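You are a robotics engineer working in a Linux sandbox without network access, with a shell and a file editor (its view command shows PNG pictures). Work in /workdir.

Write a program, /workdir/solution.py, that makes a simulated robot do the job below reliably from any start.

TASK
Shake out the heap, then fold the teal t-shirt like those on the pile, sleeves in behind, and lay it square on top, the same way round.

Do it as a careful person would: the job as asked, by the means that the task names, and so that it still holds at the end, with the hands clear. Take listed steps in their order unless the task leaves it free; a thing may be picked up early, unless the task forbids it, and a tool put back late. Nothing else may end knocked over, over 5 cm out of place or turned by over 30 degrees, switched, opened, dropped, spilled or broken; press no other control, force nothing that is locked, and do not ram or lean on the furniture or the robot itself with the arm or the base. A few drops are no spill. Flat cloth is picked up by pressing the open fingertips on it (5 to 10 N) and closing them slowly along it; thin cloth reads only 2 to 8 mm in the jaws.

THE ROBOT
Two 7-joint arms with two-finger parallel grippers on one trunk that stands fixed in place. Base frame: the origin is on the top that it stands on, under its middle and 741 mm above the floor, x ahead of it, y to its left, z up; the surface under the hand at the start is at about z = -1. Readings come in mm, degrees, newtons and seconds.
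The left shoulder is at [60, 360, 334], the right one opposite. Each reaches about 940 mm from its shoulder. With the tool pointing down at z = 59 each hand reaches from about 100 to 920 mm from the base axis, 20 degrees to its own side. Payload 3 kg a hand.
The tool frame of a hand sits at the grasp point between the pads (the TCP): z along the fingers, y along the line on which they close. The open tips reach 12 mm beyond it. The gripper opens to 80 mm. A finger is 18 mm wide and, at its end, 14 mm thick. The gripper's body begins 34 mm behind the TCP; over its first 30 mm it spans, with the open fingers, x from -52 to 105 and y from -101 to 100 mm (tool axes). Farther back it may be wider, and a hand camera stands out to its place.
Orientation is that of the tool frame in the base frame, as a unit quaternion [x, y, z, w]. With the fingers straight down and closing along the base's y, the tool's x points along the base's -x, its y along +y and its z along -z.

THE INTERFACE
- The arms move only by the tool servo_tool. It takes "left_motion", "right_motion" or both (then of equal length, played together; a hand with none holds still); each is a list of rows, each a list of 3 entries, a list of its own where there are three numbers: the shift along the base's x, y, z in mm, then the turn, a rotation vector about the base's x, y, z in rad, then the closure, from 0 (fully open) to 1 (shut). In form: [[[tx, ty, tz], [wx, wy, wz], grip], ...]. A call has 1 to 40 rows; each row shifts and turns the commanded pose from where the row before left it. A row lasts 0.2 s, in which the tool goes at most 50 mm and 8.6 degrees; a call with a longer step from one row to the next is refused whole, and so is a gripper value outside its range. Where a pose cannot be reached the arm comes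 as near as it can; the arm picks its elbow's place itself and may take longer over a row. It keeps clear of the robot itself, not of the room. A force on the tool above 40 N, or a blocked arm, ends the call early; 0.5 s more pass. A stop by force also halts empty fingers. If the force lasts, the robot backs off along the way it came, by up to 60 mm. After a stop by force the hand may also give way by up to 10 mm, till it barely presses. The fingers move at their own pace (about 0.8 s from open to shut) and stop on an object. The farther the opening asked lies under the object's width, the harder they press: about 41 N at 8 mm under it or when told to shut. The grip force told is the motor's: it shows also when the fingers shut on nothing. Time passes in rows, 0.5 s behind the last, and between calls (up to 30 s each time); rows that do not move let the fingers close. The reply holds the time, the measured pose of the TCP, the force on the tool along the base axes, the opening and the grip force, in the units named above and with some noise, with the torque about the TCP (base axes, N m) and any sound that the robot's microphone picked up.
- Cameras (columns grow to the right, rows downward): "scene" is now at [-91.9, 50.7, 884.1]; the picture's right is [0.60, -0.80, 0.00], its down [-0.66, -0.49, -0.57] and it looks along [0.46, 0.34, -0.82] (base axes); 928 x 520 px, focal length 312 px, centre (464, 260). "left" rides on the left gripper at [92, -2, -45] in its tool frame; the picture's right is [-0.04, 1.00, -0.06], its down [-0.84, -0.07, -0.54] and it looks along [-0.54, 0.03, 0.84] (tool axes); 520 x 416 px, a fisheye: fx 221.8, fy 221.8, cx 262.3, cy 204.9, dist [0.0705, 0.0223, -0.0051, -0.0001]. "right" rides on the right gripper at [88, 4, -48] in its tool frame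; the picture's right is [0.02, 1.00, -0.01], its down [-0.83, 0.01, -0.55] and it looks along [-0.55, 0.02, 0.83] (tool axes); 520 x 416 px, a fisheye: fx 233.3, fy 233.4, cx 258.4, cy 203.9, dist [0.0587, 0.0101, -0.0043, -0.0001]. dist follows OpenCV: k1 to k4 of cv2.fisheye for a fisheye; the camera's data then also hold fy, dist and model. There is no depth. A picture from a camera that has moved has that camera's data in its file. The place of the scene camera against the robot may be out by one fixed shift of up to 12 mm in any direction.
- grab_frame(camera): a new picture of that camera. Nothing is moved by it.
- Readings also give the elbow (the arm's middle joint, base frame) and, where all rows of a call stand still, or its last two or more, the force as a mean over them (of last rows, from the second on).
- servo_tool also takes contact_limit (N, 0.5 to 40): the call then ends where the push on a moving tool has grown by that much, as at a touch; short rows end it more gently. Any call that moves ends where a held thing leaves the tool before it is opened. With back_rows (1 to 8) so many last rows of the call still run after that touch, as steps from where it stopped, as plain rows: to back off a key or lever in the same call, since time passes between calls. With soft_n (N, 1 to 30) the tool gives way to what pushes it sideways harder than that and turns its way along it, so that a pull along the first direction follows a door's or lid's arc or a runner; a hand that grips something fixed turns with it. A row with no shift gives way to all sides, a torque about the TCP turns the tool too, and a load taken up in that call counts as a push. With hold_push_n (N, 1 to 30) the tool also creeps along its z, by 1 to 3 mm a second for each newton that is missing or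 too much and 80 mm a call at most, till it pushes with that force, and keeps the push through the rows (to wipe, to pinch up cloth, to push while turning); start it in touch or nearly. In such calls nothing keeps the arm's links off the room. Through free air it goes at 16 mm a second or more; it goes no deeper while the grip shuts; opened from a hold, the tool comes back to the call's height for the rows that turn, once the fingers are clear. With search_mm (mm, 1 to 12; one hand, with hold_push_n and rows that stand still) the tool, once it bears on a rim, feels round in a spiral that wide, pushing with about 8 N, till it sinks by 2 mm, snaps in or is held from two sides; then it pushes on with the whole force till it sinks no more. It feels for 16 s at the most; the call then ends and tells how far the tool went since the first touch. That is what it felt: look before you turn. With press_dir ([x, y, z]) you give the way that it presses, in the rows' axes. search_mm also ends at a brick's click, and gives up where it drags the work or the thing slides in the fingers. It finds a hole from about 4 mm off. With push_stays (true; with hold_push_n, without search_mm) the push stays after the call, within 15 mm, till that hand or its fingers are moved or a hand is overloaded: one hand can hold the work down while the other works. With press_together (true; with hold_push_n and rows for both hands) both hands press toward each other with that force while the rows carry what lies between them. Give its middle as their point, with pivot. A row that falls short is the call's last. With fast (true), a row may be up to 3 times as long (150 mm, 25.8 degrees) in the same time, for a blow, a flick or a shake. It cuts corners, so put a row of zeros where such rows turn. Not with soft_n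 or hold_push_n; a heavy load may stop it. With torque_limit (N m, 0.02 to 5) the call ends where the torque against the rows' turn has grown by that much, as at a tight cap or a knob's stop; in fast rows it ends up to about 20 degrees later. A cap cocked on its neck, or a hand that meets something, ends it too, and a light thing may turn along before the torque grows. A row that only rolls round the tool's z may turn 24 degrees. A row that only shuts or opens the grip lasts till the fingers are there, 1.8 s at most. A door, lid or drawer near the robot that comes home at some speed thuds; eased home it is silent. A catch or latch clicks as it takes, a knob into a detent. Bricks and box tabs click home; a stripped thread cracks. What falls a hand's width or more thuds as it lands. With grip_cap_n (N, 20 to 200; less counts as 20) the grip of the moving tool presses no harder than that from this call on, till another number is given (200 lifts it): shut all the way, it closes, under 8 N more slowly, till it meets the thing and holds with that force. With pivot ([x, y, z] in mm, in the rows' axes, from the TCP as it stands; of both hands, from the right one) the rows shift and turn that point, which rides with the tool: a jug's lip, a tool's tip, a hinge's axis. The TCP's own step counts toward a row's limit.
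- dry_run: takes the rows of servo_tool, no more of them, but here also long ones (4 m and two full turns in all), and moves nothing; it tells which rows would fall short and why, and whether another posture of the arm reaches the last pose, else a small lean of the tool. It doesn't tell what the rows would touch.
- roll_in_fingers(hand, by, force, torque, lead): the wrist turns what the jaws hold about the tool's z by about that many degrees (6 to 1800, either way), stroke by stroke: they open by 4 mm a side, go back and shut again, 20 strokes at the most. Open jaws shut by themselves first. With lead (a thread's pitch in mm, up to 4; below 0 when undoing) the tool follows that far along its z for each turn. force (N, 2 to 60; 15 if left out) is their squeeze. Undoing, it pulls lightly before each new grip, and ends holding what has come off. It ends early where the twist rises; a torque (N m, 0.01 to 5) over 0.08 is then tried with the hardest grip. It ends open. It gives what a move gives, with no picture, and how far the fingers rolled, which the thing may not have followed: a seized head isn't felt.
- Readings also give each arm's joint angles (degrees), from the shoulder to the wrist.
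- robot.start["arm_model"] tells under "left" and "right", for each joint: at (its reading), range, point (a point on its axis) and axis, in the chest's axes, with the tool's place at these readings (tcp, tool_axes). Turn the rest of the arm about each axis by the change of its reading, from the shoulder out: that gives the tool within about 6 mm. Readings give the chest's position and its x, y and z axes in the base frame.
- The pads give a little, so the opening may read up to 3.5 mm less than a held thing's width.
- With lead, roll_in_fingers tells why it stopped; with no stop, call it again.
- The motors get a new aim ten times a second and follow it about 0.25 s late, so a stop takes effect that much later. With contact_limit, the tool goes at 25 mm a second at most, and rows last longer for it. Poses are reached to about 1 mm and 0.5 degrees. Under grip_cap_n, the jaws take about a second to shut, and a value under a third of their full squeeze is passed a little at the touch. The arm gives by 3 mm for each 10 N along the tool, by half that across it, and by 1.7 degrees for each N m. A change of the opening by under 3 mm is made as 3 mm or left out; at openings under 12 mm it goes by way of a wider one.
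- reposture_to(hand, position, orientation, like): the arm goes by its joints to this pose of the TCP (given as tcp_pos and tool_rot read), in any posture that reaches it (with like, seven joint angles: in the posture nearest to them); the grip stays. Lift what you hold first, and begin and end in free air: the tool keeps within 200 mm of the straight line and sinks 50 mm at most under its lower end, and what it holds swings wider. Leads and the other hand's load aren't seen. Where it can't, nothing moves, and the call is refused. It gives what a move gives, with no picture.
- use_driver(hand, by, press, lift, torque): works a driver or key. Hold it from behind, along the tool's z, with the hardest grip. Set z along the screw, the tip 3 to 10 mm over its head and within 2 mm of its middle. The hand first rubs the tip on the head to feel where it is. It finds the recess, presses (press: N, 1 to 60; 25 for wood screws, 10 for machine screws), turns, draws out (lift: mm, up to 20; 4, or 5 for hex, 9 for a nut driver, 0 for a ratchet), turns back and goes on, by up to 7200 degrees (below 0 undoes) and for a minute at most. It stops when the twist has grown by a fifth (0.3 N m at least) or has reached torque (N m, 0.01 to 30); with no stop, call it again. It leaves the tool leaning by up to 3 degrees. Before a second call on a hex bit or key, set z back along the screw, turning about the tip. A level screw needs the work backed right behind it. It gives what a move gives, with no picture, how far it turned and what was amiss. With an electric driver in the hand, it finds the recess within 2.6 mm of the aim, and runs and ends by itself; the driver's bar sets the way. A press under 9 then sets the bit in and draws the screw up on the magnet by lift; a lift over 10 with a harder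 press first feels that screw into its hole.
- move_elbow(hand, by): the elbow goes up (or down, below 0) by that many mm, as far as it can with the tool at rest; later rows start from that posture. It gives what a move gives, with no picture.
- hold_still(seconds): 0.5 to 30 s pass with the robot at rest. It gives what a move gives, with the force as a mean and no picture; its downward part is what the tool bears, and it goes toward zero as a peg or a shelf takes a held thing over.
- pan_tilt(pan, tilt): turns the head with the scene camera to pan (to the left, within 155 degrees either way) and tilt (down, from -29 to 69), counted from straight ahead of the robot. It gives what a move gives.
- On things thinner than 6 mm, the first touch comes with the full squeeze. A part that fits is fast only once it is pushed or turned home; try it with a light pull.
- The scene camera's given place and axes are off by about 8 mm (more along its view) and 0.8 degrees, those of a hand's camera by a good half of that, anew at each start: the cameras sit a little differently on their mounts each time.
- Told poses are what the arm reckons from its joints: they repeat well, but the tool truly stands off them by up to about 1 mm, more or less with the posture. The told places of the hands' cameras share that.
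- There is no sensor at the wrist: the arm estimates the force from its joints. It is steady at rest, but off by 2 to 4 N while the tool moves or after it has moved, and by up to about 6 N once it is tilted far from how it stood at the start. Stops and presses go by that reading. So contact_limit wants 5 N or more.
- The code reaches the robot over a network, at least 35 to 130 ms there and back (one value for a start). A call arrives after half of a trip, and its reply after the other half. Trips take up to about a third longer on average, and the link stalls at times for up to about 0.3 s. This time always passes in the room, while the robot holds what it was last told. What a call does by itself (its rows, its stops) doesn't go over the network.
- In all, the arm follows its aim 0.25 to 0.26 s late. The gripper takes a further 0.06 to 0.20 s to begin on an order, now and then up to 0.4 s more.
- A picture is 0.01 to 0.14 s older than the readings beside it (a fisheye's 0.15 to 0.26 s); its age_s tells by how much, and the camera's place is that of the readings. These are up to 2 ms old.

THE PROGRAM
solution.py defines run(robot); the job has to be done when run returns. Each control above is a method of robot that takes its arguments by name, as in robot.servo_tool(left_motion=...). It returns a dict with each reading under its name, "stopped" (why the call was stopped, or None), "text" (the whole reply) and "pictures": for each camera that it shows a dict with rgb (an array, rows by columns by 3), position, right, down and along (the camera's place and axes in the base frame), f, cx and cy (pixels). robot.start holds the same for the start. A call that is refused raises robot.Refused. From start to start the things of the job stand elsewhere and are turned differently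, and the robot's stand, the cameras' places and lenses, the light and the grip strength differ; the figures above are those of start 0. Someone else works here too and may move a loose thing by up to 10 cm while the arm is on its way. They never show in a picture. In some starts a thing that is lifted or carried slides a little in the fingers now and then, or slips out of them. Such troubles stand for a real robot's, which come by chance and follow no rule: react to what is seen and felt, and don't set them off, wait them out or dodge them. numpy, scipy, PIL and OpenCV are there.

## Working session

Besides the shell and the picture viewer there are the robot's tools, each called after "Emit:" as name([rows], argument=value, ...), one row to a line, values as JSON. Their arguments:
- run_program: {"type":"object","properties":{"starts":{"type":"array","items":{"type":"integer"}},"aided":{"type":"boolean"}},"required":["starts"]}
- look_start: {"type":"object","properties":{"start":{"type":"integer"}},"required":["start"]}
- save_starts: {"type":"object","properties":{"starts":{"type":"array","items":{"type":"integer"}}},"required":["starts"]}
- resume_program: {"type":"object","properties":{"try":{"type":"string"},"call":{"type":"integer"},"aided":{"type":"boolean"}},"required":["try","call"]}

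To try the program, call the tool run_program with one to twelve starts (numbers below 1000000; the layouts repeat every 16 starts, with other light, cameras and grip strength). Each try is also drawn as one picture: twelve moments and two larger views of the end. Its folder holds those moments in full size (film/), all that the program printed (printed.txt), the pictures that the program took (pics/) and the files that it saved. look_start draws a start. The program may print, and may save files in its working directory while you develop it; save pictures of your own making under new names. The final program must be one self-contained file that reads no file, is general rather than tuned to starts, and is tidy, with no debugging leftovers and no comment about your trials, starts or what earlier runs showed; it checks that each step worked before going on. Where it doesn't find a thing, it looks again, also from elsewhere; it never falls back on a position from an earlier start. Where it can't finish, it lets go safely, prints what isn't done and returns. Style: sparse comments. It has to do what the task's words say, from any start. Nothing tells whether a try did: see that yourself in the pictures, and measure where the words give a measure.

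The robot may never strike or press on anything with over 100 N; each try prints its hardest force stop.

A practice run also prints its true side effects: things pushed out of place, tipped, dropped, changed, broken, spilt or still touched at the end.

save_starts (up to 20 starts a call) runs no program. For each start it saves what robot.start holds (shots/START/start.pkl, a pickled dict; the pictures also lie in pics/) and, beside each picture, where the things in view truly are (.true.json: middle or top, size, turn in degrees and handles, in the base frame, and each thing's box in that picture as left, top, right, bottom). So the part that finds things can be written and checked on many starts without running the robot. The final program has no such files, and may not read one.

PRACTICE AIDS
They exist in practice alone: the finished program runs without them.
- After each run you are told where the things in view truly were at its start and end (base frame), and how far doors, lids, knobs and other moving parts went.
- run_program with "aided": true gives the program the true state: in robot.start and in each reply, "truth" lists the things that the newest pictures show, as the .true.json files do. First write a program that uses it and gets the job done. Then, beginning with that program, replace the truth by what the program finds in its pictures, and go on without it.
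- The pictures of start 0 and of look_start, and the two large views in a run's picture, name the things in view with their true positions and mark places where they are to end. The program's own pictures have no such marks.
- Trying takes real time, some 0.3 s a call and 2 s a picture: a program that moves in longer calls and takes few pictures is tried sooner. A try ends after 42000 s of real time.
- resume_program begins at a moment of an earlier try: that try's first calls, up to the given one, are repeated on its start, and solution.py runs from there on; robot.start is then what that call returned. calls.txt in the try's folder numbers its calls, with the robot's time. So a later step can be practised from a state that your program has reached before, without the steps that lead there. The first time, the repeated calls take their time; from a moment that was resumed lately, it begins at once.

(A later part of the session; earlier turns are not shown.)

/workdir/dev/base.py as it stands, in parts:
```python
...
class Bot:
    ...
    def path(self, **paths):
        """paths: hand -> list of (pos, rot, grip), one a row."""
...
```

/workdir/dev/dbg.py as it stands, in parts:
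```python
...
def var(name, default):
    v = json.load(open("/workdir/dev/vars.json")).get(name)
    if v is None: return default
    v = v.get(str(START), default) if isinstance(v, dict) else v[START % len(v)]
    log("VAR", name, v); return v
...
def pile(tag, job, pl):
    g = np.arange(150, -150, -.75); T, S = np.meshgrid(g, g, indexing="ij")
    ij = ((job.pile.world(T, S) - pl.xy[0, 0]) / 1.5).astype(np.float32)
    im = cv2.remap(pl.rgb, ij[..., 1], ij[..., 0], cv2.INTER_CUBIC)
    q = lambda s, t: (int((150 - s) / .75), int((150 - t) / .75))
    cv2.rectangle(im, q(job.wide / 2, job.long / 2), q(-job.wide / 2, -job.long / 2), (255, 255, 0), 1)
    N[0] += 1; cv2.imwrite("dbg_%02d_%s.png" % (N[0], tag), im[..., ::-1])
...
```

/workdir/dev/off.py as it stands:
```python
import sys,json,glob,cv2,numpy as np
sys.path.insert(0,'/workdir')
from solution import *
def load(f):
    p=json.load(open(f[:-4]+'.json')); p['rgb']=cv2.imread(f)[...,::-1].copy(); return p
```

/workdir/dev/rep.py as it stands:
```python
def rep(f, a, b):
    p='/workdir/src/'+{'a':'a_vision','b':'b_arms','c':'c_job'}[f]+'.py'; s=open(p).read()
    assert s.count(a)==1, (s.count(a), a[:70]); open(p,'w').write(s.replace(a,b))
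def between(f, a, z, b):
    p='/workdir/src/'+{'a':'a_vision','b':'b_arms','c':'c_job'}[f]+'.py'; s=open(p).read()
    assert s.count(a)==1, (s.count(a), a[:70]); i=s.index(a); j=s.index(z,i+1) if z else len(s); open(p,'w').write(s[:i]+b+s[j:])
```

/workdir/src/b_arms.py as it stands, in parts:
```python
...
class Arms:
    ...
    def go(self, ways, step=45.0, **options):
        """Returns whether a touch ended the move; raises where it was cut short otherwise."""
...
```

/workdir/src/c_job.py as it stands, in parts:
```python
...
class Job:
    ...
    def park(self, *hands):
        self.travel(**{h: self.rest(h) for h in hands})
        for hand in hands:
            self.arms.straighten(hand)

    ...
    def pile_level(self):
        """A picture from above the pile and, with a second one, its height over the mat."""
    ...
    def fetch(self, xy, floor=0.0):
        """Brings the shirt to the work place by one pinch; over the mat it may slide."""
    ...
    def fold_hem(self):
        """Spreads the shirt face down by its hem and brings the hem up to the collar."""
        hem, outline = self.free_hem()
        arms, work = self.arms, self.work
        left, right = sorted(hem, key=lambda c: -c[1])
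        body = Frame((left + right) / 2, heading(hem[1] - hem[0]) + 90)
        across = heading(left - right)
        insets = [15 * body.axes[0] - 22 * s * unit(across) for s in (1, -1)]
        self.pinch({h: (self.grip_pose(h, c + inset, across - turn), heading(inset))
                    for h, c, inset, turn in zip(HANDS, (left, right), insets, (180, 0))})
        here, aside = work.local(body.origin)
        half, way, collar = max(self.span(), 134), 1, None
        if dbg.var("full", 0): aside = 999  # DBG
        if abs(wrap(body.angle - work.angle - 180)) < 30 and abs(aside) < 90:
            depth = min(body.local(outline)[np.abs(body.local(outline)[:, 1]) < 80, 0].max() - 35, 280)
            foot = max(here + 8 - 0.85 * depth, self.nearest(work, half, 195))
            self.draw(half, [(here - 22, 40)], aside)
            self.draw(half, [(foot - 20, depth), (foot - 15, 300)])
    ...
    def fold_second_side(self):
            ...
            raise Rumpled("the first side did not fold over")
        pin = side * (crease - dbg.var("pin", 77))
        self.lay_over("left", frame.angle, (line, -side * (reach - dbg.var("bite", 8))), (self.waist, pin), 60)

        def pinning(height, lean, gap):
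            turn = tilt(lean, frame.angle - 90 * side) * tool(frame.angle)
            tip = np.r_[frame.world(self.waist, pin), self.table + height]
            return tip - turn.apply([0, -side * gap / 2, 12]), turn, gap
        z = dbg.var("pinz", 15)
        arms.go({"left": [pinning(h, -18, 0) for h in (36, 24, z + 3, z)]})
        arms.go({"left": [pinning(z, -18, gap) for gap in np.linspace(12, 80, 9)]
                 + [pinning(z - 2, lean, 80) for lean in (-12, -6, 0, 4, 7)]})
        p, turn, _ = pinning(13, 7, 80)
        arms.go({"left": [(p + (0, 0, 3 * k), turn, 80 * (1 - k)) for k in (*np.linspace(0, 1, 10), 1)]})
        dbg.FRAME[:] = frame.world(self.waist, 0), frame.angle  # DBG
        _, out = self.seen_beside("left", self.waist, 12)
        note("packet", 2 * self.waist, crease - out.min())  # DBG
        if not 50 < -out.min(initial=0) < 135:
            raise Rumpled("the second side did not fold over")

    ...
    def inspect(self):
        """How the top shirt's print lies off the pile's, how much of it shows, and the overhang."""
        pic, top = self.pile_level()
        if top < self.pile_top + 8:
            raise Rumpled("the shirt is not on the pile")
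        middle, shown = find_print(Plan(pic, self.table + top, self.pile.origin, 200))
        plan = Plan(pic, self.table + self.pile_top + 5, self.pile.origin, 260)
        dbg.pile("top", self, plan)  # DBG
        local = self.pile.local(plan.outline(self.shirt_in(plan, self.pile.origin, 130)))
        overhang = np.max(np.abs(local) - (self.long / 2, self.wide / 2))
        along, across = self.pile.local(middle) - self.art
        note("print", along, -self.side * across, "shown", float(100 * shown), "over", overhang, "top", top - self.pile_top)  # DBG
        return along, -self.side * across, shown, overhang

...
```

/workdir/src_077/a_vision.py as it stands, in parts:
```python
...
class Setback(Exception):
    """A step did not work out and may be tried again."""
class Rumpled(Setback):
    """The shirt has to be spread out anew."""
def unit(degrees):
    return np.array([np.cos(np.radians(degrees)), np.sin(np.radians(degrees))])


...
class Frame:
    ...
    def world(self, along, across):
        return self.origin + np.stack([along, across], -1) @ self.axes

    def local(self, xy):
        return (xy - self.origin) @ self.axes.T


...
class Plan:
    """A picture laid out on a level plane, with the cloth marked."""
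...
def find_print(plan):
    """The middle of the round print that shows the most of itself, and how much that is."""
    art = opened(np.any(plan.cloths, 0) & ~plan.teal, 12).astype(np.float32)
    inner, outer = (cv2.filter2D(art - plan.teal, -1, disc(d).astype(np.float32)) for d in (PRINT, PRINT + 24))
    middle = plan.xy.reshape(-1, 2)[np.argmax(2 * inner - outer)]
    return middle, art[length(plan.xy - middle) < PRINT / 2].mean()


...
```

```bash
cd /workdir && cat src/b_arms.py; cat dev/vars.json; cat dev/build.sh; cat dev/clean.py
```

```text
# ---------------------------------------------------------------- moving

# Outermost points of gripper, camera and wrist, in the tool frame.
HULL = np.array([(x, y, z) for x in (-30, 30) for y in (-102, 102) for z in (-34, -95)]
                + [(105, y, -55) for y in (-25, 25)] + [(-52, 0, -40), (0, -40, 12), (0, 40, 12)]
                + [(*(48 * unit(a)), -270) for a in range(0, 360, 45)], float)


def tilt(degrees, toward):
    """The turn that swings downward fingers toward a heading."""
    return Rot.from_rotvec(np.r_[unit(toward - 90), 0] * np.radians(degrees))


def tool(yaw, pitch=0.0):
    """Fingers down with the camera behind the heading yaw; pitch lifts the camera."""
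    return tilt(pitch, yaw + 180) * Rot.from_euler("z", yaw, degrees=True) * Rot.from_quat([0, 1, 0, 0])


def other(hand):
    return "right" if hand == "left" else "left"


def bearing(hand, xy):
    return heading(np.asarray(xy[:2]) - SHOULDER[hand])


def stretch(hand, pose):
    """How far the wrist is from the shoulder."""
    x, y, z = pose[1].inv().apply(np.r_[SHOULDER[hand], 334] - pose[0])
    return np.hypot(np.hypot(x, y) - 88, z + 210)


def least_lean(hand, xy, z):
    """How far the fingers must point back at their own base for the elbow to reach."""
    leans = np.arange(-45.0, 75.0)
    c, s = unit(leans)
    out = length(xy - SHOULDER[hand]) + 210 * s - 88 * c
    tight = leans[np.hypot(np.maximum(out, 0), z + 210 * c + 88 * s - 334) < 240]
    return tight.max() + 1 if len(tight) else -45.0


class Arms:
    """Moves the hands through poses (position, rotation, finger gap or None)."""

    def __init__(self, robot):
        self.robot, self.state = robot, robot.start
        self.asked = {h: robot.start[h + "_finger_gap"] for h in HANDS}

    def place(self, hand):
        return np.array(self.state[hand + "_tcp_pos"], float)

    def turn(self, hand):
        return Rot.from_quat(self.state[hand + "_tool_rot"])

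    def gap(self, hand):
        return self.state[hand + "_finger_gap"]

    def holds(self, hand):
        return self.asked[hand] == 0 and 0.6 < self.gap(hand) < 35

    def shifted(self, hand, by=(0, 0, 0), gap=None):
        return self.place(hand) + by, self.turn(hand), gap

    def picture(self, camera):
        self.state = self.robot.hold_still(seconds=0.5)
        reply = self.robot.grab_frame(camera=camera)
        dbg.truth(reply)  # DBG
        return reply["pictures"][camera]

    def in_rows(self, ways, step):
        """One pose a row for each hand, in step with each other."""
        last = {h: (self.place(h), self.turn(h), self.asked[h]) for h in ways}
        rows = []
        for poses in zip(*ways.values()):
            legs = {h: (p - last[h][0], (r * last[h][1].inv()).as_rotvec(), last[h][2] if g is None else g)
                    for h, (p, r, g) in zip(ways, poses)}
            n = max(int(max(length(d) / step, length(w) / 0.14)) + 1 for d, w, _ in legs.values())
            for _ in range(n):
                last = {h: (last[h][0] + d / n, Rot.from_rotvec(w / n) * last[h][1], g)
                        for h, (d, w, g) in legs.items()}
                rows.append(last)
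        return rows

    def go(self, ways, step=45.0, **options):
        """Returns whether a touch ended the move; raises where it was cut short otherwise."""
        carrying = [h for h, way in ways.items() if self.holds(h) and not any(g for _, _, g in way)]
        rows = self.in_rows(ways, step)
        while rows:
            batch, motion = rows[:40], {}
            for h in ways:
                poses = [self.shifted(h)] + [row[h] for row in batch]
                motion[h + "_motion"] = [
                    [(b[0] - a[0]).tolist(), (b[1] * a[1].inv()).as_rotvec().tolist(),
                     float(np.clip(1 - b[2] / 80, 0, 1))] for a, b in zip(poses, poses[1:])]
            self.state = self.robot.servo_tool(**motion, **options)
            stopped = self.state["stopped"]
            number = re.search(r"row (\d+)", stopped or "")
            done = int(np.clip(int(number[1]), 1, len(batch))) if number else len(batch)
            self.asked.update({h: batch[done - 1][h][2] for h in ways})
            dbg.moved(self, ways, stopped)  # DBG
            if not all(self.holds(h) for h in carrying):
                raise Setback("the cloth slipped out of the fingers")
            if stopped and "left the tool" not in stopped:
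                if "contact_limit" in options and "blocked" not in stopped:
                    return True
                raise Setback(stopped)
            if not stopped and any(length(self.place(h) - batch[-1][h][0]) > 14 for h in ways):
                note(self.state["text"][:300])  # DBG
                raise Setback("an arm fell short of its pose")
            rest = rows[done:] or (rows[-1:] if stopped else [])
            rows = self.in_rows({h: [row[h] for row in rest] for h in ways}, step + 1)
        return False

    def straighten(self, hand, twist=20):
        """Brings a drifted elbow back over the line from the shoulder to the hand."""
        joints = self.state[hand + "_joint angles"]
        if abs(joints[2]) < twist and abs(joints[4]) < twist + 30:
            return
        sign = -1 if hand == "left" else 1
        out = bearing(hand, self.place(hand))
        yaw = heading(-self.turn(hand).apply([1, 0, 0]))
        like = [sign * out, 0, 0, joints[3], 0, 55, sign * wrap(out - yaw)]
        try:
            self.state = self.robot.reposture_to(hand=hand, position=self.place(hand).tolist(), like=like,
                                                 orientation=self.turn(hand).as_quat().tolist())
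        except self.robot.Refused:
            pass
        note("straighten", hand, joints, self.state[hand + "_joint angles"])  # DBG
{"setbacks":[1],"pin":[77],"near":{"119":10},"full":{"129":2,"132":2,"135":2},"stop":{"129":6,"132":6,"135":6,"119":5,"102":5}}
cd /workdir && cat src/a_vision.py src/b_arms.py src/c_job.py > solution.py && python3 -c "import ast;ast.parse(open('/workdir/solution.py').read())"
import re,ast
s=''.join(open(f'/workdir/src/{n}.py').read() for n in ('a_vision','b_arms','c_job'))
s=''.join(l for l in s.splitlines(True) if '# DBG' not in l)
s=re.sub(r'dbg\.var\("\w+", ([^()]*)\)',r'\1',s)
assert 'dbg' not in s and 'note(' not in s
ast.parse(s); open('/workdir/solution.py','w').write(s); print(len(s.splitlines()),'lines, longest',max(map(len,s.splitlines())))
```

```bash
cd /workdir && sed -n '305,440p' src/c_job.py
```

```text
        on_mat = depth_in(self.mat, [xy]) > 10
        if not on_mat:
            arms.go({hand: [(p + (0, 0, 70), turn, gap)]})
            arms.go({hand: [(p, turn, gap)]}, step=2, contact_limit=6)
            p = arms.place(hand)
        self.pinch({hand: ((p, turn, gap), None)}, above=30)
        self.trail(hand, 60 if on_mat and xy[1] > self.work.origin[1] + 150 else 480)
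        self.laid, self.tried = [], []
        arms.go({hand: [arms.shifted(hand, gap=46)]})
        self.rise(hand)

    def pick_corners(self, outline):
        """Two sharp corners far apart on the mat, and not a pair that was of no use."""
        tips = [c for c in corners(outline) if depth_in(self.mat, [c[0] + 24 * unit(c[1])]) > -10]
        pairs = []
        for a, b in permutations(tips, 2):
            apart = a[0] - b[0]
            reach = [length(c[0] - SHOULDER[h]) for h, c in zip(HANDS, (a, b))]
            if length(apart) > 200 and apart[1] > 0 and 140 < min(reach) <= max(reach) < 850:
                if not count_in(self.laid, (a[0], b[0])) and count_in(self.tried, (a[0], b[0])) < 3:
                    pairs.append((length(apart) + 2 * (a[2] + b[2]), a, b))
        return dict(zip(HANDS, max(pairs, key=lambda pair: pair[0])[1:])) if pairs else None

    def check_corner(self, hand, outline, corner):
        """Looks from close by whether the cloth still lies as it was seen."""
        if any(length(corner - p) < 15 for p in self.doubted):
            return
        plan = Plan(self.arms.picture(hand), self.table + 4, corner, 42)
        depth, seen = depth_in(outline, plan.xy[::3, ::3].reshape(-1, 2)), (plan.teal | plan.pink)[::3, ::3].ravel()
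        note("check", 100 * np.mean(seen[depth > 8]), 100 * np.mean(seen[depth < -14]))  # DBG
        if np.mean(seen[depth > 8]) < 0.4 or np.mean(seen[depth < -14]) > 0.4:
            self.doubted.append(corner)
            raise Setback("the shirt has moved")

    def take_corners(self, tips, outline):
        spots = {h: c[0] + 24 * unit(c[1]) for h, c in tips.items()}
        apart = spots["left"] - spots["right"]
        across = heading(apart)
        note("corners", spots["left"], spots["right"])  # DBG
        grips = {h: self.grip_pose(h, spots[h], across - turn) for h, turn in zip(HANDS, (135, 45))}
        away = SHOULDER["left"] + 310 * unit(max(bearing("left", spots["left"]), 12))
        self.travel(left=self.pose("left", away, 320, bearing("left", away)))
        self.travel(right=self.hover("right", grips["right"], 150))
        self.check_corner("right", outline, tips["right"][0])
        self.pinch({"right": (grips["right"], tips["right"][1])}, above=150)
        if length(apart) < 300:  # the right hand makes room
            reach = spots["right"] - SHOULDER["right"]
            back = spots["right"] - np.clip(240 - length(apart), 0, 25) * unit(across) - reach * max(1 - 790 / length(reach), 0)
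            self.arms.go({"right": [self.pose("right", back, 60, across, -25)]}, step=20)
        self.pinch({"left": (grips["left"], None)}, above=150, creep=-20 * unit(across))

    def shake_out(self):
        """Shakes the shirt by the held corners and draws it out on the mat."""
        arms = self.arms
        half = self.hang(430, 140, True)
        far = Frame(self.work.origin, self.wall.angle)
        start = min(self.farthest(far, half, -10), 100)
        end = max(self.nearest(self.work, half, 185), -290)
        there = self.abreast(far, half, (start - 30, 400, -10), (start, 330, -10), (start, 310, -10))
        back = self.abreast(self.work, half, (start - 200, 110, 0), (end + 40, 80, 0), (end, 30, 0))
        arms.go({h: there[h] + back[h] for h in HANDS}, step=40)
        self.laid, self.tried = [[self.work.world(end, side * (half + 20)) for side in (1, -1)]], []
        arms.go({h: [arms.shifted(h, gap=46)] for h in HANDS})
        self.rise(*HANDS)

    def free_hem(self):
        """Shakes the shirt out until its hem lies free; gives the hem and the outline."""
        for _ in range(6):
            outline = self.find_shirt()
            if outline is None:
                if self.pile_level()[1] < self.pile_top + 10:
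                    raise Setback("the shirt was not found")
                self.fetch(self.pile.world(0, -25 * self.side), self.pile_top + 10)
                continue
            hem, tips = find_hem(outline), self.pick_corners(outline)
            if dbg.var("mess", 0) and not hasattr(self, "mat_"): tips = None; self.mat_ = self.mat; self.mat = self.mat * 0  # DBG
            if hem and count_in(self.tried, hem) < 2:
                self.tried.append(hem)
                return hem, outline
            if tips:
                self.tried.append([c[0] for c in tips.values()])
                self.take_corners(tips, outline)
                self.shake_out()
            else:
                tip = max(corners(outline), key=lambda c: c[2] - 0.2 * length(c[0] - self.work.world(-130, -100)))
                self.fetch(tip[0] + 24 * unit(tip[1]))
                self.mat = getattr(self, "mat_", self.mat)  # DBG
        raise Setback("the hem did not come free")

    # ---- folding

    def print_shows(self, frame, along, height):
        """Whether the side of the hanging shirt that faces the robot is its front."""
        pic = self.arms.picture("scene")
        across, down = np.mgrid[-60:60:5, 190:330:5].reshape(2, -1)
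        u, v = project(pic, np.c_[frame.world(along + 0 * across, across), self.table + height - down])
        pink = ndimage.map_coordinates(tints(pic["rgb"])[2], [v, u], order=0)
        note("pink", float(pink.mean() * 100))  # DBG
        return pink.mean() > 0.06

    def draw(self, half, stops, aside=0.0):
        """Moves the held hem through stops (along, height), the fingers leaning out near the wall."""
        frame = Frame(self.work.world(0, aside), self.work.angle)
        stops = [(a, z, -20 * np.clip((a + 60) / 80, 0, 1)) for a, z in stops]
        self.arms.go(self.abreast(frame, half, *stops), step=35)

    def lay_out(self, half, start, height, way):
        """Lays the hanging shirt flat, raises the hem again and looks at the rest."""
        near, far = self.nearest(self.work, half, 195), self.farthest(self.work, half, -20)
        last = np.clip(start + way * (height + 30), near, far)
        short = max(height + 10 - abs(last - start), 0)
        self.draw(half, [(start + 80 * way, height - 10), (last - 45 * way, 85 + short), (last, 24 + 1.2 * short)])
        self.arms.picture("scene")  # DBG
        fold = max(last - 135 + short / 2, -50) if way > 0 else -190
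        self.draw(half, [(np.clip(fold + 95 * way, near, far), 190)])
        self.arms.go(self.abreast(self.work, half, (fold + 30 * way, 205, 0), yaw=85), step=35)
        frame = Frame(self.work.world(fold, 0), self.work.angle + 90 + 90 * way)
        necks, sleeves = [], []
        for hand, side in zip(HANDS, (-way, way)):
            plan = Plan(self.arms.picture(hand), self.table + 4, frame.world(150, 0), 330)
            dbg.show("collar", plan)  # DBG
            if not plan.cloths:
                raise Setback("the shirt was not seen")
            local = frame.local(plan.outline(plan.cloths[0]))
            along, across = frame.local(plan.xy[plan.pink]).T
            face_up = np.sum((along > 0) & (np.abs(across) < 80)) * RES ** 2 > 1000
            if dbg.var("full", 0) == 2: face_up = False  # DBG
            neck, flat = find_neck(local)
            necks.append(neck if flat and not face_up else None)
            sleeves.append(np.max(side * local[local[:, 0] > 40, 1], initial=0))
        note("collar", fold, necks, np.array(sleeves))  # DBG
        necks = [n for n in necks if n is not None]
        if not necks:
            return fold, None, 0
        along, across = np.mean(necks, 0)
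        return fold, fold - way * along, min(sleeves + across * np.array([way, -way]))
```

```bash
cd /workdir && cat src/a_vision.py; ls runs | tail -30
```

```text
"""Shake out a teal t-shirt, fold it like those on the pile and lay it on top."""
import re
from contextlib import suppress
from itertools import permutations

import cv2
import numpy as np
from scipy import ndimage
from scipy.spatial.transform import Rotation as Rot
import sys; sys.path.insert(0, "/workdir/dev"); import dbg  # DBG
def note(*a): open("log.txt", "a").write(" ".join(str(np.round(x, 1).tolist()) if isinstance(x, (np.ndarray, float, np.floating)) else str(x) for x in a) + "\n")  # DBG

HANDS = ("left", "right")
SHOULDER = {"left": np.array([60.0, 360.0]), "right": np.array([60.0, -360.0])}
RES = 1.5  # mm to a pixel in plan views
PRINT = 120.0  # diameter of the print on the chest


class Setback(Exception):
    """A step did not work out and may be tried again."""


class Rumpled(Setback):
    """The shirt has to be spread out anew."""


def unit(degrees):
    return np.array([np.cos(np.radians(degrees)), np.sin(np.radians(degrees))])


def heading(v):
    return np.degrees(np.arctan2(v[..., 1], v[..., 0]))


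def wrap(degrees, period=360):
    return (degrees + period / 2) % period - period / 2


def length(v):
    return np.linalg.norm(v, axis=-1)


class Frame:
    """Plane coordinates: along a heading, and to the left of it."""

    def __init__(self, origin, angle):
        self.origin, self.angle = np.array(origin, float), float(angle)
        self.axes = np.array([unit(angle), unit(angle + 90)])

    def world(self, along, across):
        return self.origin + np.stack([along, across], -1) @ self.axes

    def local(self, xy):
        return (xy - self.origin) @ self.axes.T


# ---------------------------------------------------------------- seeing

def project(pic, points):
    d = points - np.array(pic["position"])
    x, y, z = (d @ np.array(pic[k]) for k in ("right", "down", "along"))
    r = np.hypot(x, y) + 1e-9
    t = np.arctan2(r, z)
    if pic.get("model") == "fisheye":
        off = t * (1 + sum(k * t ** (2 * i + 2) for i, k in enumerate(pic["dist"])))
    else:
        off = np.tan(t)
    off = np.where(t < 1.15, off, 20) / r
    return pic["cx"] + pic["f"] * off * x, pic["cy"] + pic.get("fy", pic["f"]) * off * y


def tints(rgb):
    """How strongly green to blue the pixels are, how blue, and which are pink."""
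    r, g, b = cv2.GaussianBlur(rgb.astype(np.float32), (0, 0), 1).transpose(2, 0, 1)
    top = np.maximum(g, b)
    hue = (b - g) / np.maximum(top - r, 4)
    cool = (top - r) / (top + 4) * ((hue > -1.6) & (hue < 0.6))
    return cool, hue, (r > 1.25 * g + 8) & (b > 1.12 * g + 6)


def teal_band(rgb):
    """The shirt is the bluer of the picture's two cool colours; the other is the mat."""
    cool, hue, _ = tints(rgb)
    keep = ndimage.binary_erosion(cool > 0.24, iterations=3) & (rgb[..., 1] > 25)
    if keep.sum() < 500:
        raise Setback("the camera shows neither mat nor shirt")
    order = np.argsort(hue[keep])
    hue, cool = hue[keep][order], cool[keep][order]
    n = np.arange(1, len(hue))
    k = np.argmax(np.cumsum(hue - hue.mean())[:-1] ** 2 / (n * (len(hue) - n))) + 1
    mat, shirt = np.median(hue[:k]), np.median(hue[k:])
    return mat + max(0.58 * (shirt - mat), 0.09), shirt + 0.3, 0.5 * np.median(cool[k:])


def disc(mm):
    n = 2 * int(mm / RES / 2) + 1
    return cv2.getStructuringElement(cv2.MORPH_ELLIPSE, (n, n))


def opened(mask, mm):
    return cv2.morphologyEx(mask.astype(np.uint8), cv2.MORPH_OPEN, disc(mm)) > 0


def closed(mask, mm):
    return cv2.morphologyEx(mask.astype(np.uint8), cv2.MORPH_CLOSE, disc(mm)) > 0


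def blobs(mask, least):
    """Connected parts of at least that many square mm, the largest first."""
    labels, _ = ndimage.label(mask)
    areas = np.bincount(labels.ravel())[1:] * RES ** 2
    return [labels == i + 1 for i in np.argsort(-areas) if areas[i] >= least]


class Plan:
    """A picture laid out on a level plane, with the cloth marked."""

    def __init__(self, pic, z, centre, half):
        steps = np.arange(-half, half, RES)
        self.xy = np.stack(np.meshgrid(steps + centre[0], steps + centre[1], indexing="ij"), -1)
        u, v = project(pic, np.dstack([self.xy, np.full(self.xy.shape[:2], z)]))
        rgb = np.ascontiguousarray(pic["rgb"])
        self.rgb = cv2.remap(rgb, u.astype(np.float32), v.astype(np.float32), cv2.INTER_CUBIC)
        cool, hue, pink = tints(self.rgb)
        low, high, strong = teal_band(rgb)
        self.mat = (cool > 0.15) & (hue <= low)
        self.teal = opened((cool > strong) & (hue > low) & (hue < high), 4)
        self.pink = opened(pink, 10)
        cloth = np.any([self.pink] + blobs(self.teal, 300), 0)
        for patch in blobs(self.pink, 800):
            around = ndimage.distance_transform_edt(~patch) * RES < 60
            cloth |= closed(cloth, 100) & around & ~self.mat
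        parts = blobs(ndimage.binary_fill_holes(closed(cloth, 7)), 6000)
        self.cloths = [p for p in parts if self.teal[p].mean() > 0.35]

    def outline(self, mask):
        """The blob's edge, anticlockwise, with a point at each mm."""
        rings, _ = cv2.findContours(mask.astype(np.uint8), cv2.RETR_EXTERNAL, cv2.CHAIN_APPROX_NONE)
        ring = max(rings, key=len)[:, 0]
        points = ndimage.gaussian_filter1d(self.xy[ring[:, 1], ring[:, 0]], 1.2, axis=0, mode="wrap")
        if cv2.contourArea(points.astype(np.float32), True) < 0:
            points = points[::-1]
        run = np.r_[0, np.cumsum(length(np.diff(points, axis=0)))]
        return np.stack([np.interp(np.arange(run[-1]), run, c) for c in points.T], -1)


def turning(outline, span):
    ahead, behind = np.roll(outline, -span, 0) - outline, outline - np.roll(outline, span, 0)
    return wrap(heading(ahead) - heading(behind)), heading(ahead - behind)


def corners(outline):
    """Convex corners as (place, inward heading, sharpness): cut corners are sharp, folds round."""
    near, _ = turning(outline, 9)
    wide, inward = turning(outline, 22)
    sharp = np.minimum(np.minimum(near - 0.5 * np.maximum(wide - near - 8, 0), wide - 15), 55)
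    both = near + wide
    peaks = (both == ndimage.maximum_filter1d(both, 35, mode="wrap")) & (wide > 28)
    return [(outline[i], inward[i], sharp[i]) for i in np.flatnonzero(peaks)]


def count_in(pairs, pair):
    return sum(all(length(np.array(old) - c).min() < 90 for c in pair) for old in pairs)


def depth_in(outline, points):
    """How far the points lie inside the outline."""
    shape = outline.astype(np.float32)
    return np.array([cv2.pointPolygonTest(shape, tuple(map(float, p)), True) for p in points])


def straight_edge(points, facing, spread):
    """The outward heading and the offset of the line that most points lie on."""
    best = (0, facing, 0.0)
    for angle in np.arange(facing - spread, facing + spread + 0.1, 1.0):
        d = np.sort(points @ unit(angle))
        count = np.searchsorted(d, d + 7) - np.arange(len(d))
        if count.max() > best[0]:
            best = (count.max(), angle, d[count.argmax()] + 3.5)
    on = points[np.abs(points @ unit(best[1]) - best[2]) < 6]
    normal = np.linalg.svd(on - on.mean(0), full_matrices=False)[2][1]
    angle = facing + wrap(heading(normal) - facing, 180)
    return angle, on.mean(0) @ unit(angle)


def find_hem(outline):
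    """A hem that lies free with the body straight behind it: its corners, anticlockwise, or None."""
    found, best = None, 0.86
    tips = [c[0] for c in corners(outline) if c[2] > 8]
    k = np.linspace(0, 1, 20)
    for a, b in permutations(tips, 2):
        width, frame = length(b - a), Frame(a, heading(b - a))
        along, deep = frame.local(outline).T
        if not 255 < width < 360 or deep.max() < 230:
            continue
        rim = np.vstack([frame.world(width * k, 0 * k), frame.world(8 * k, 155 * k),
                         frame.world(width - 8 * k, 155 * k)])
        off = np.abs(depth_in(outline, rim))
        score = np.mean(off < 30) - off.mean() / 400 - abs(width - 315) / 600
        sides = [along[(np.abs(along - end) < 30) & (np.abs(deep - 22) < 12)] for end in (0, width)]
        edges = [deep[(np.abs(along - end) < 16) & (np.abs(deep) < 30)] for end in (26, width - 26)]
        if score > best and all(map(len, sides + edges)):
            found, best = [frame.world(np.median(s), np.median(e)) for s, e in zip(sides, edges)], score
    return found


def find_neck(local):
    """The middle of the collar ahead, and whether it lies flat: two points with a notch between."""
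    along, across = local.T
    points = np.array([local[np.argmax(np.where(np.abs(across - 52 * s) < 40, along, -np.inf))] for s in (1, -1)])
    tip, middle = points[:, 0].min(), points[:, 1].mean()
    notch, collar = (along[(along > tip - 60) & (np.abs(across - middle) < half)] for half in (12, 62))
    if not len(notch):
        raise Rumpled("the collar was not seen")
    skew, apart = np.abs(points[0] - points[1])
    return np.array([collar.mean(), middle]), skew < 20 and 62 < apart < 118 and notch.mean() < tip - 2


def box_of(outline, angle):
    """A frame at the middle of a folded shirt, its collar ahead, with its length and width."""
    middle = outline.mean(0)
    edges = []
    for turn in (90, 180, 270):
        facing = angle + turn
        side = outline[(outline - middle) @ unit(facing) > 30]
        edges.append(straight_edge(side, facing, 15)[0] - turn)
    frame = Frame(middle, np.mean(edges))
    along, across = frame.local(outline).T
    left, right = (np.median(across[(np.abs(along) < 60) & (across * s > 0)]) for s in (1, -1))
    fold = np.median(along[(np.abs(across) < 55) & (along < 0)])
    collar = np.mean(along[(np.abs(across) < 62) & (along > 0)])
    return Frame(frame.world((fold + collar) / 2, (left + right) / 2), frame.angle), collar - fold, left - right


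def find_pile(plan):
    """The square teal thing with a whole print; the collar is at the end away from the print."""
    for mask in plan.cloths:
        outline = plan.outline(mask)
        middle, sides, angle = cv2.minAreaRect(outline.astype(np.float32))
        if not 130 < min(sides) <= max(sides) < 300 or mask.sum() * RES ** 2 < 0.82 * np.prod(sides):
            continue
        if (plan.pink & mask).sum() * RES ** 2 < 1500:
            continue
        away = heading(middle - plan.xy[opened(mask & ~plan.teal, 20)].mean(0))
        angle += 90 * (sides[1] > sides[0])
        return box_of(outline, away + wrap(angle - away, 180))
    return None


def find_print(plan):
    """The middle of the round print that shows the most of itself, and how much that is."""
    art = opened(np.any(plan.cloths, 0) & ~plan.teal, 12).astype(np.float32)
    inner, outer = (cv2.filter2D(art - plan.teal, -1, disc(d).astype(np.float32)) for d in (PRINT, PRINT + 24))
    middle = plan.xy.reshape(-1, 2)[np.argmax(2 * inner - outer)]
    return middle, art[length(plan.xy - middle) < PRINT / 2].mean()


def level_of(pics, xy, heights):
    """The height at which two pictures agree best about the points."""
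    greys = [pic["rgb"].astype(np.float32).mean(2) for pic in pics]
    details = [np.tanh(cv2.GaussianBlur(g, (0, 0), 1) - cv2.GaussianBlur(g, (0, 0), 3)) for g in greys]

    def agreement(z):
        points = np.c_[xy, np.full(len(xy), z)]
        return np.corrcoef([ndimage.map_coordinates(detail, project(pic, points)[::-1], order=1)
                            for detail, pic in zip(details, pics)])[0, 1]
    return max(heights, key=agreement)
072_start110
073_start108
074_start110
075_start108
076_start14
076_start30
076_start46
076_start62
077_start112
077_start113
077_start114
077_start115
077_start116
077_start117
077_start118
077_start119
077_start120
077_start121
077_start123
077_start126
078_start102
078_start119
078_start122
078_start124
078_start125
078_start127
078_start129
078_start132
078_start135
079_start110
```

```bash
cd /workdir && cp -r src src_079 && python3 - <<'E'
import sys; sys.path.insert(0,'dev')
from rep import *
rep('c','''        insets = [15 * body.axes[0] - 22 * s * unit(across) for s in (1, -1)]
''','''        insets = [15 * body.axes[0] - 22 * s * unit(across) for s in (1, -1)]
        self.park("left")
''')
rep('c','''        if top < self.pile_top + 8:
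            raise Rumpled("the shirt is not on the pile")
        middle, shown = find_print(Plan(pic, self.table + top, self.pile.origin, 200))
        plan =''','''        plan =''')
rep('c','''        along, across = self.pile.local(middle) - self.art
''','''        if top < self.pile_top + 8:
            if overhang < 35:
                raise Rumpled("the shirt is not on the pile")
            top = self.pile_top + 15
        middle, shown = find_print(Plan(pic, self.table + top, self.pile.origin, 200))
        along, across = self.pile.local(middle) - self.art
''')
rep('c','''                if self.pile_level()[1] < self.pile_top + 10:
                    raise Setback("the shirt was not found")
                self.fetch(self.pile.world(0, -25 * self.side), self.pile_top + 10)
''','''                along, out = self.inspect()[:2]
                self.fetch(self.pile.world(along, -self.side * (out + 25)), self.pile_top + 10)
''')
rep('c','''        z = dbg.var("pinz", 15)
        arms.go({"left": [pinning(h, -18, 0) for h in (36, 24, z + 3, z)]})
        arms.go({"left": [pinning(z, -18, gap) for gap in np.linspace(12, 80, 9)]
                 + [pinning(z - 2, lean, 80) for lean in (-12, -6, 0, 4, 7)]})
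''','''
        arms.go({"left": [pinning(h, -18, 0) for h in (36, 24, 18, 15)]})
        arms.go({"left": [pinning(15, -18, gap) for gap in np.linspace(12, 80, 9)]
                 + [pinning(13, lean, 80) for lean in (-12, -6, 0, 4, 7)]})
''')
E
echo '{"setbacks":[10]}' > dev/vars.json; cat dev/dbg.py | head -120; cat dev/ev.py
```

```text
import os, re, sys, time, json, pickle
import numpy as np, cv2
T0 = time.time(); N = [0]; FRAME = [np.zeros(2), 0.0]; LAST = [None]
START = int((re.search(r"start(\d+)", os.getcwd()) or [0, 0])[1])
def log(*a): open("log.txt", "a").write(" ".join(map(str, a)) + "\n")
def var(name, default):
    v = json.load(open("/workdir/dev/vars.json")).get(name)
    if v is None: return default
    v = v.get(str(START), default) if isinstance(v, dict) else v[START % len(v)]
    log("VAR", name, v); return v
def fmt(t):
    c, a = FRAME[0], np.radians(FRAME[1])
    M = np.array([[np.cos(a), np.sin(a)], [-np.sin(a), np.cos(a)]])
    f = lambda p: "(%d,%d,%d)" % (*(M @ (np.array(p[:2]) - c)), p[2])
    s = "corners " + "".join(map(f, t["corners"])) + " top %d" % t["top_z"]
    return s + (" own " + "".join(map(f, t["own_corners"])) + " neck " + f(t["neck"]) + " open %.2f" % t["lies_open"] if "neck" in t else "")
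def truth(rep):
    for t in rep.get("truth") or []:
        if t["name"] == "teal t-shirt": log("   truth", fmt(t)); LAST[0] = t
        elif "folded" in t["name"]: log("   piletruth", fmt(t))
def moved(arms, ways, stopped):
    s = arms.state; f = sys._getframe(2)
    log("  .%s<%s t=%.0f/%d" % (f.f_code.co_name, f.f_back.f_code.co_name, s["t"], time.time() - T0),
        *["%s%s g%.1f f%s q%s" % (h[0], np.round(s[h + "_tcp_pos"]).astype(int).tolist(), s[h + "_finger_gap"], np.round(s[h + "_contact_force"]).astype(int).tolist(), np.round(s[h + "_joint angles"]).astype(int).tolist()) for h in ways], "STOP " + stopped[:90] if stopped else "")
def show(tag, pl, marks=()):
    im = pl.rgb[::-1, ::-1].copy()
    P = lambda p: tuple(int(v) for v in ((pl.xy[-1, -1] - np.array(p[:2])) / 1.5 + .5)[::-1])
    for c in pl.cloths:
        for p in pl.outline(c)[::6]: cv2.circle(im, P(p), 0, (255, 255, 0), -1)
    for m in marks: cv2.circle(im, P(m), 3, (255, 0, 0), 1)
    if tag in ("shirt", "halved", "packet", "side") and pl.cloths:
        c = P(min((pl.xy[m].mean(0) for m in pl.cloths), key=lambda m: np.linalg.norm(m - (400, 100)))); im = cv2.getRectSubPix(im, (400, 400) if tag != "packet" else (220, 220), c)
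    N[0] += 1; cv2.imwrite("dbg_%02d_%s.png" % (N[0], tag), im[..., ::-1])
def pile(tag, job, pl):
    g = np.arange(150, -150, -.75); T, S = np.meshgrid(g, g, indexing="ij")
    ij = ((job.pile.world(T, S) - pl.xy[0, 0]) / 1.5).astype(np.float32)
    im = cv2.remap(pl.rgb, ij[..., 1], ij[..., 0], cv2.INTER_CUBIC)
    q = lambda s, t: (int((150 - s) / .75), int((150 - t) / .75))
    cv2.rectangle(im, q(job.wide / 2, job.long / 2), q(-job.wide / 2, -job.long / 2), (255, 255, 0), 1)
    N[0] += 1; cv2.imwrite("dbg_%02d_%s.png" % (N[0], tag), im[..., ::-1])
def keep(tag, *a):
    N[0] += 1; pickle.dump(a, open("keep_%02d_%s.pkl" % (N[0], tag), "wb"))
# ev.py RUN[,RUN] cols [all] : pile-frame views of the end of unaided runs, from their pictures
import sys,os,re; sys.path.insert(0,'/workdir/dev')
from off import *
ims=[]
for d in sorted([x for r in sys.argv[1].split(',') for x in glob.glob(f'/workdir/runs/{r}*')],key=lambda d:int(re.search(r'start(\d+)',d)[1])):
    fs=sorted(glob.glob(d+'/pics/*_left.png'),key=lambda f:int(os.path.basename(f).split('_')[0]))[1:]; P=[load(f) for f in fs]
    fr=find_pile(Plan(P[0],22,SHOULDER['left']+270*unit(90),400))[0]
    a,b=np.mgrid[-80:30:3,-55:55:3].reshape(2,-1)
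    top=level_of(P[1:3],fr.world(a,b),np.arange(0,120.))
    fr,L,W=find_pile(Plan(P[2],top-12,fr.origin,260)); art=fr.local(find_print(Plan(P[2],top,fr.origin,200))[0])
    same=[i for i in range(3,len(P)) if length(np.array(P[i]['position'])-P[2]['position'])<25 and length(np.array(P[i-1]['position'])-P[1]['position'])<30]
    for i in (same if len(sys.argv)>3 else same[-1:]):
        z=level_of(P[i-1:i+1],fr.world(a,b),np.arange(0,150.))
        pl=Plan(P[i],top+12,fr.origin,260); m,sh=find_print(Plan(P[i],z,fr.origin,200))
        loc=fr.local(pl.outline(min(pl.cloths,key=lambda c:length(pl.xy[c].mean(0)-fr.origin))))
        print(d.split('start')[1],'pile %dx%d'%(L,W),'thick %d'%(z-top),'print',np.round(fr.local(m)-art),'shown %.2f'%sh,'extent',np.round(loc.min(0)),np.round(loc.max(0)))
        g=np.arange(150,-150,-.75); T,S=np.meshgrid(g,g,indexing='ij')
        u,v=project(P[i],np.dstack([fr.world(T,S),0*T+top+12]))
        im=cv2.remap(P[i]['rgb'],u.astype('f4'),v.astype('f4'),cv2.INTER_CUBIC)
        im=np.clip(im*np.clip(190/np.percentile(im[100:300,100:300].max(2),80),1,2.2),0,255).astype('u1')
        q=lambda s,t:(int((150-s)/.75),int((150-t)/.75))
        cv2.rectangle(im,q(W/2,L/2),q(-W/2,-L/2),(255,255,0),1); cv2.putText(im,d.split('start')[1],(3,16),0,.55,(0,0,0),2)
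        ims.append(im[...,::-1])
c=int(sys.argv[2])
while len(ims)%c: ims.append(ims[0]*0)
cv2.imwrite('/tmp/a.png',np.vstack([np.hstack(ims[i:i+c]) for i in range(0,len(ims),c)]))
```

```bash
cd /workdir && python3 dev/clean.py && python3 dev/lint.py; awk 'length>120' solution.py
```

```text
1055 lines, longest 128
unused globals set()
        clear = [length(frame.world(along, s * half + 0 * along) - SHOULDER[h]) > radius for h, s in zip(HANDS, (1, -1))]
            back = spots["right"] - np.clip(240 - length(apart), 0, 25) * unit(across) - reach * max(1 - 790 / length(reach), 0)
        arms.go({"left": [(arms.place("left") + np.r_[by * unit(inward), up], tilt(-lean, inward) * arms.turn("left"), None)
                    way += [(np.r_[xy, self.table + self.pile_top + z], tool(yaw, lean), 80) for z in (60, 33, 23, 14, 14, 60)]
```

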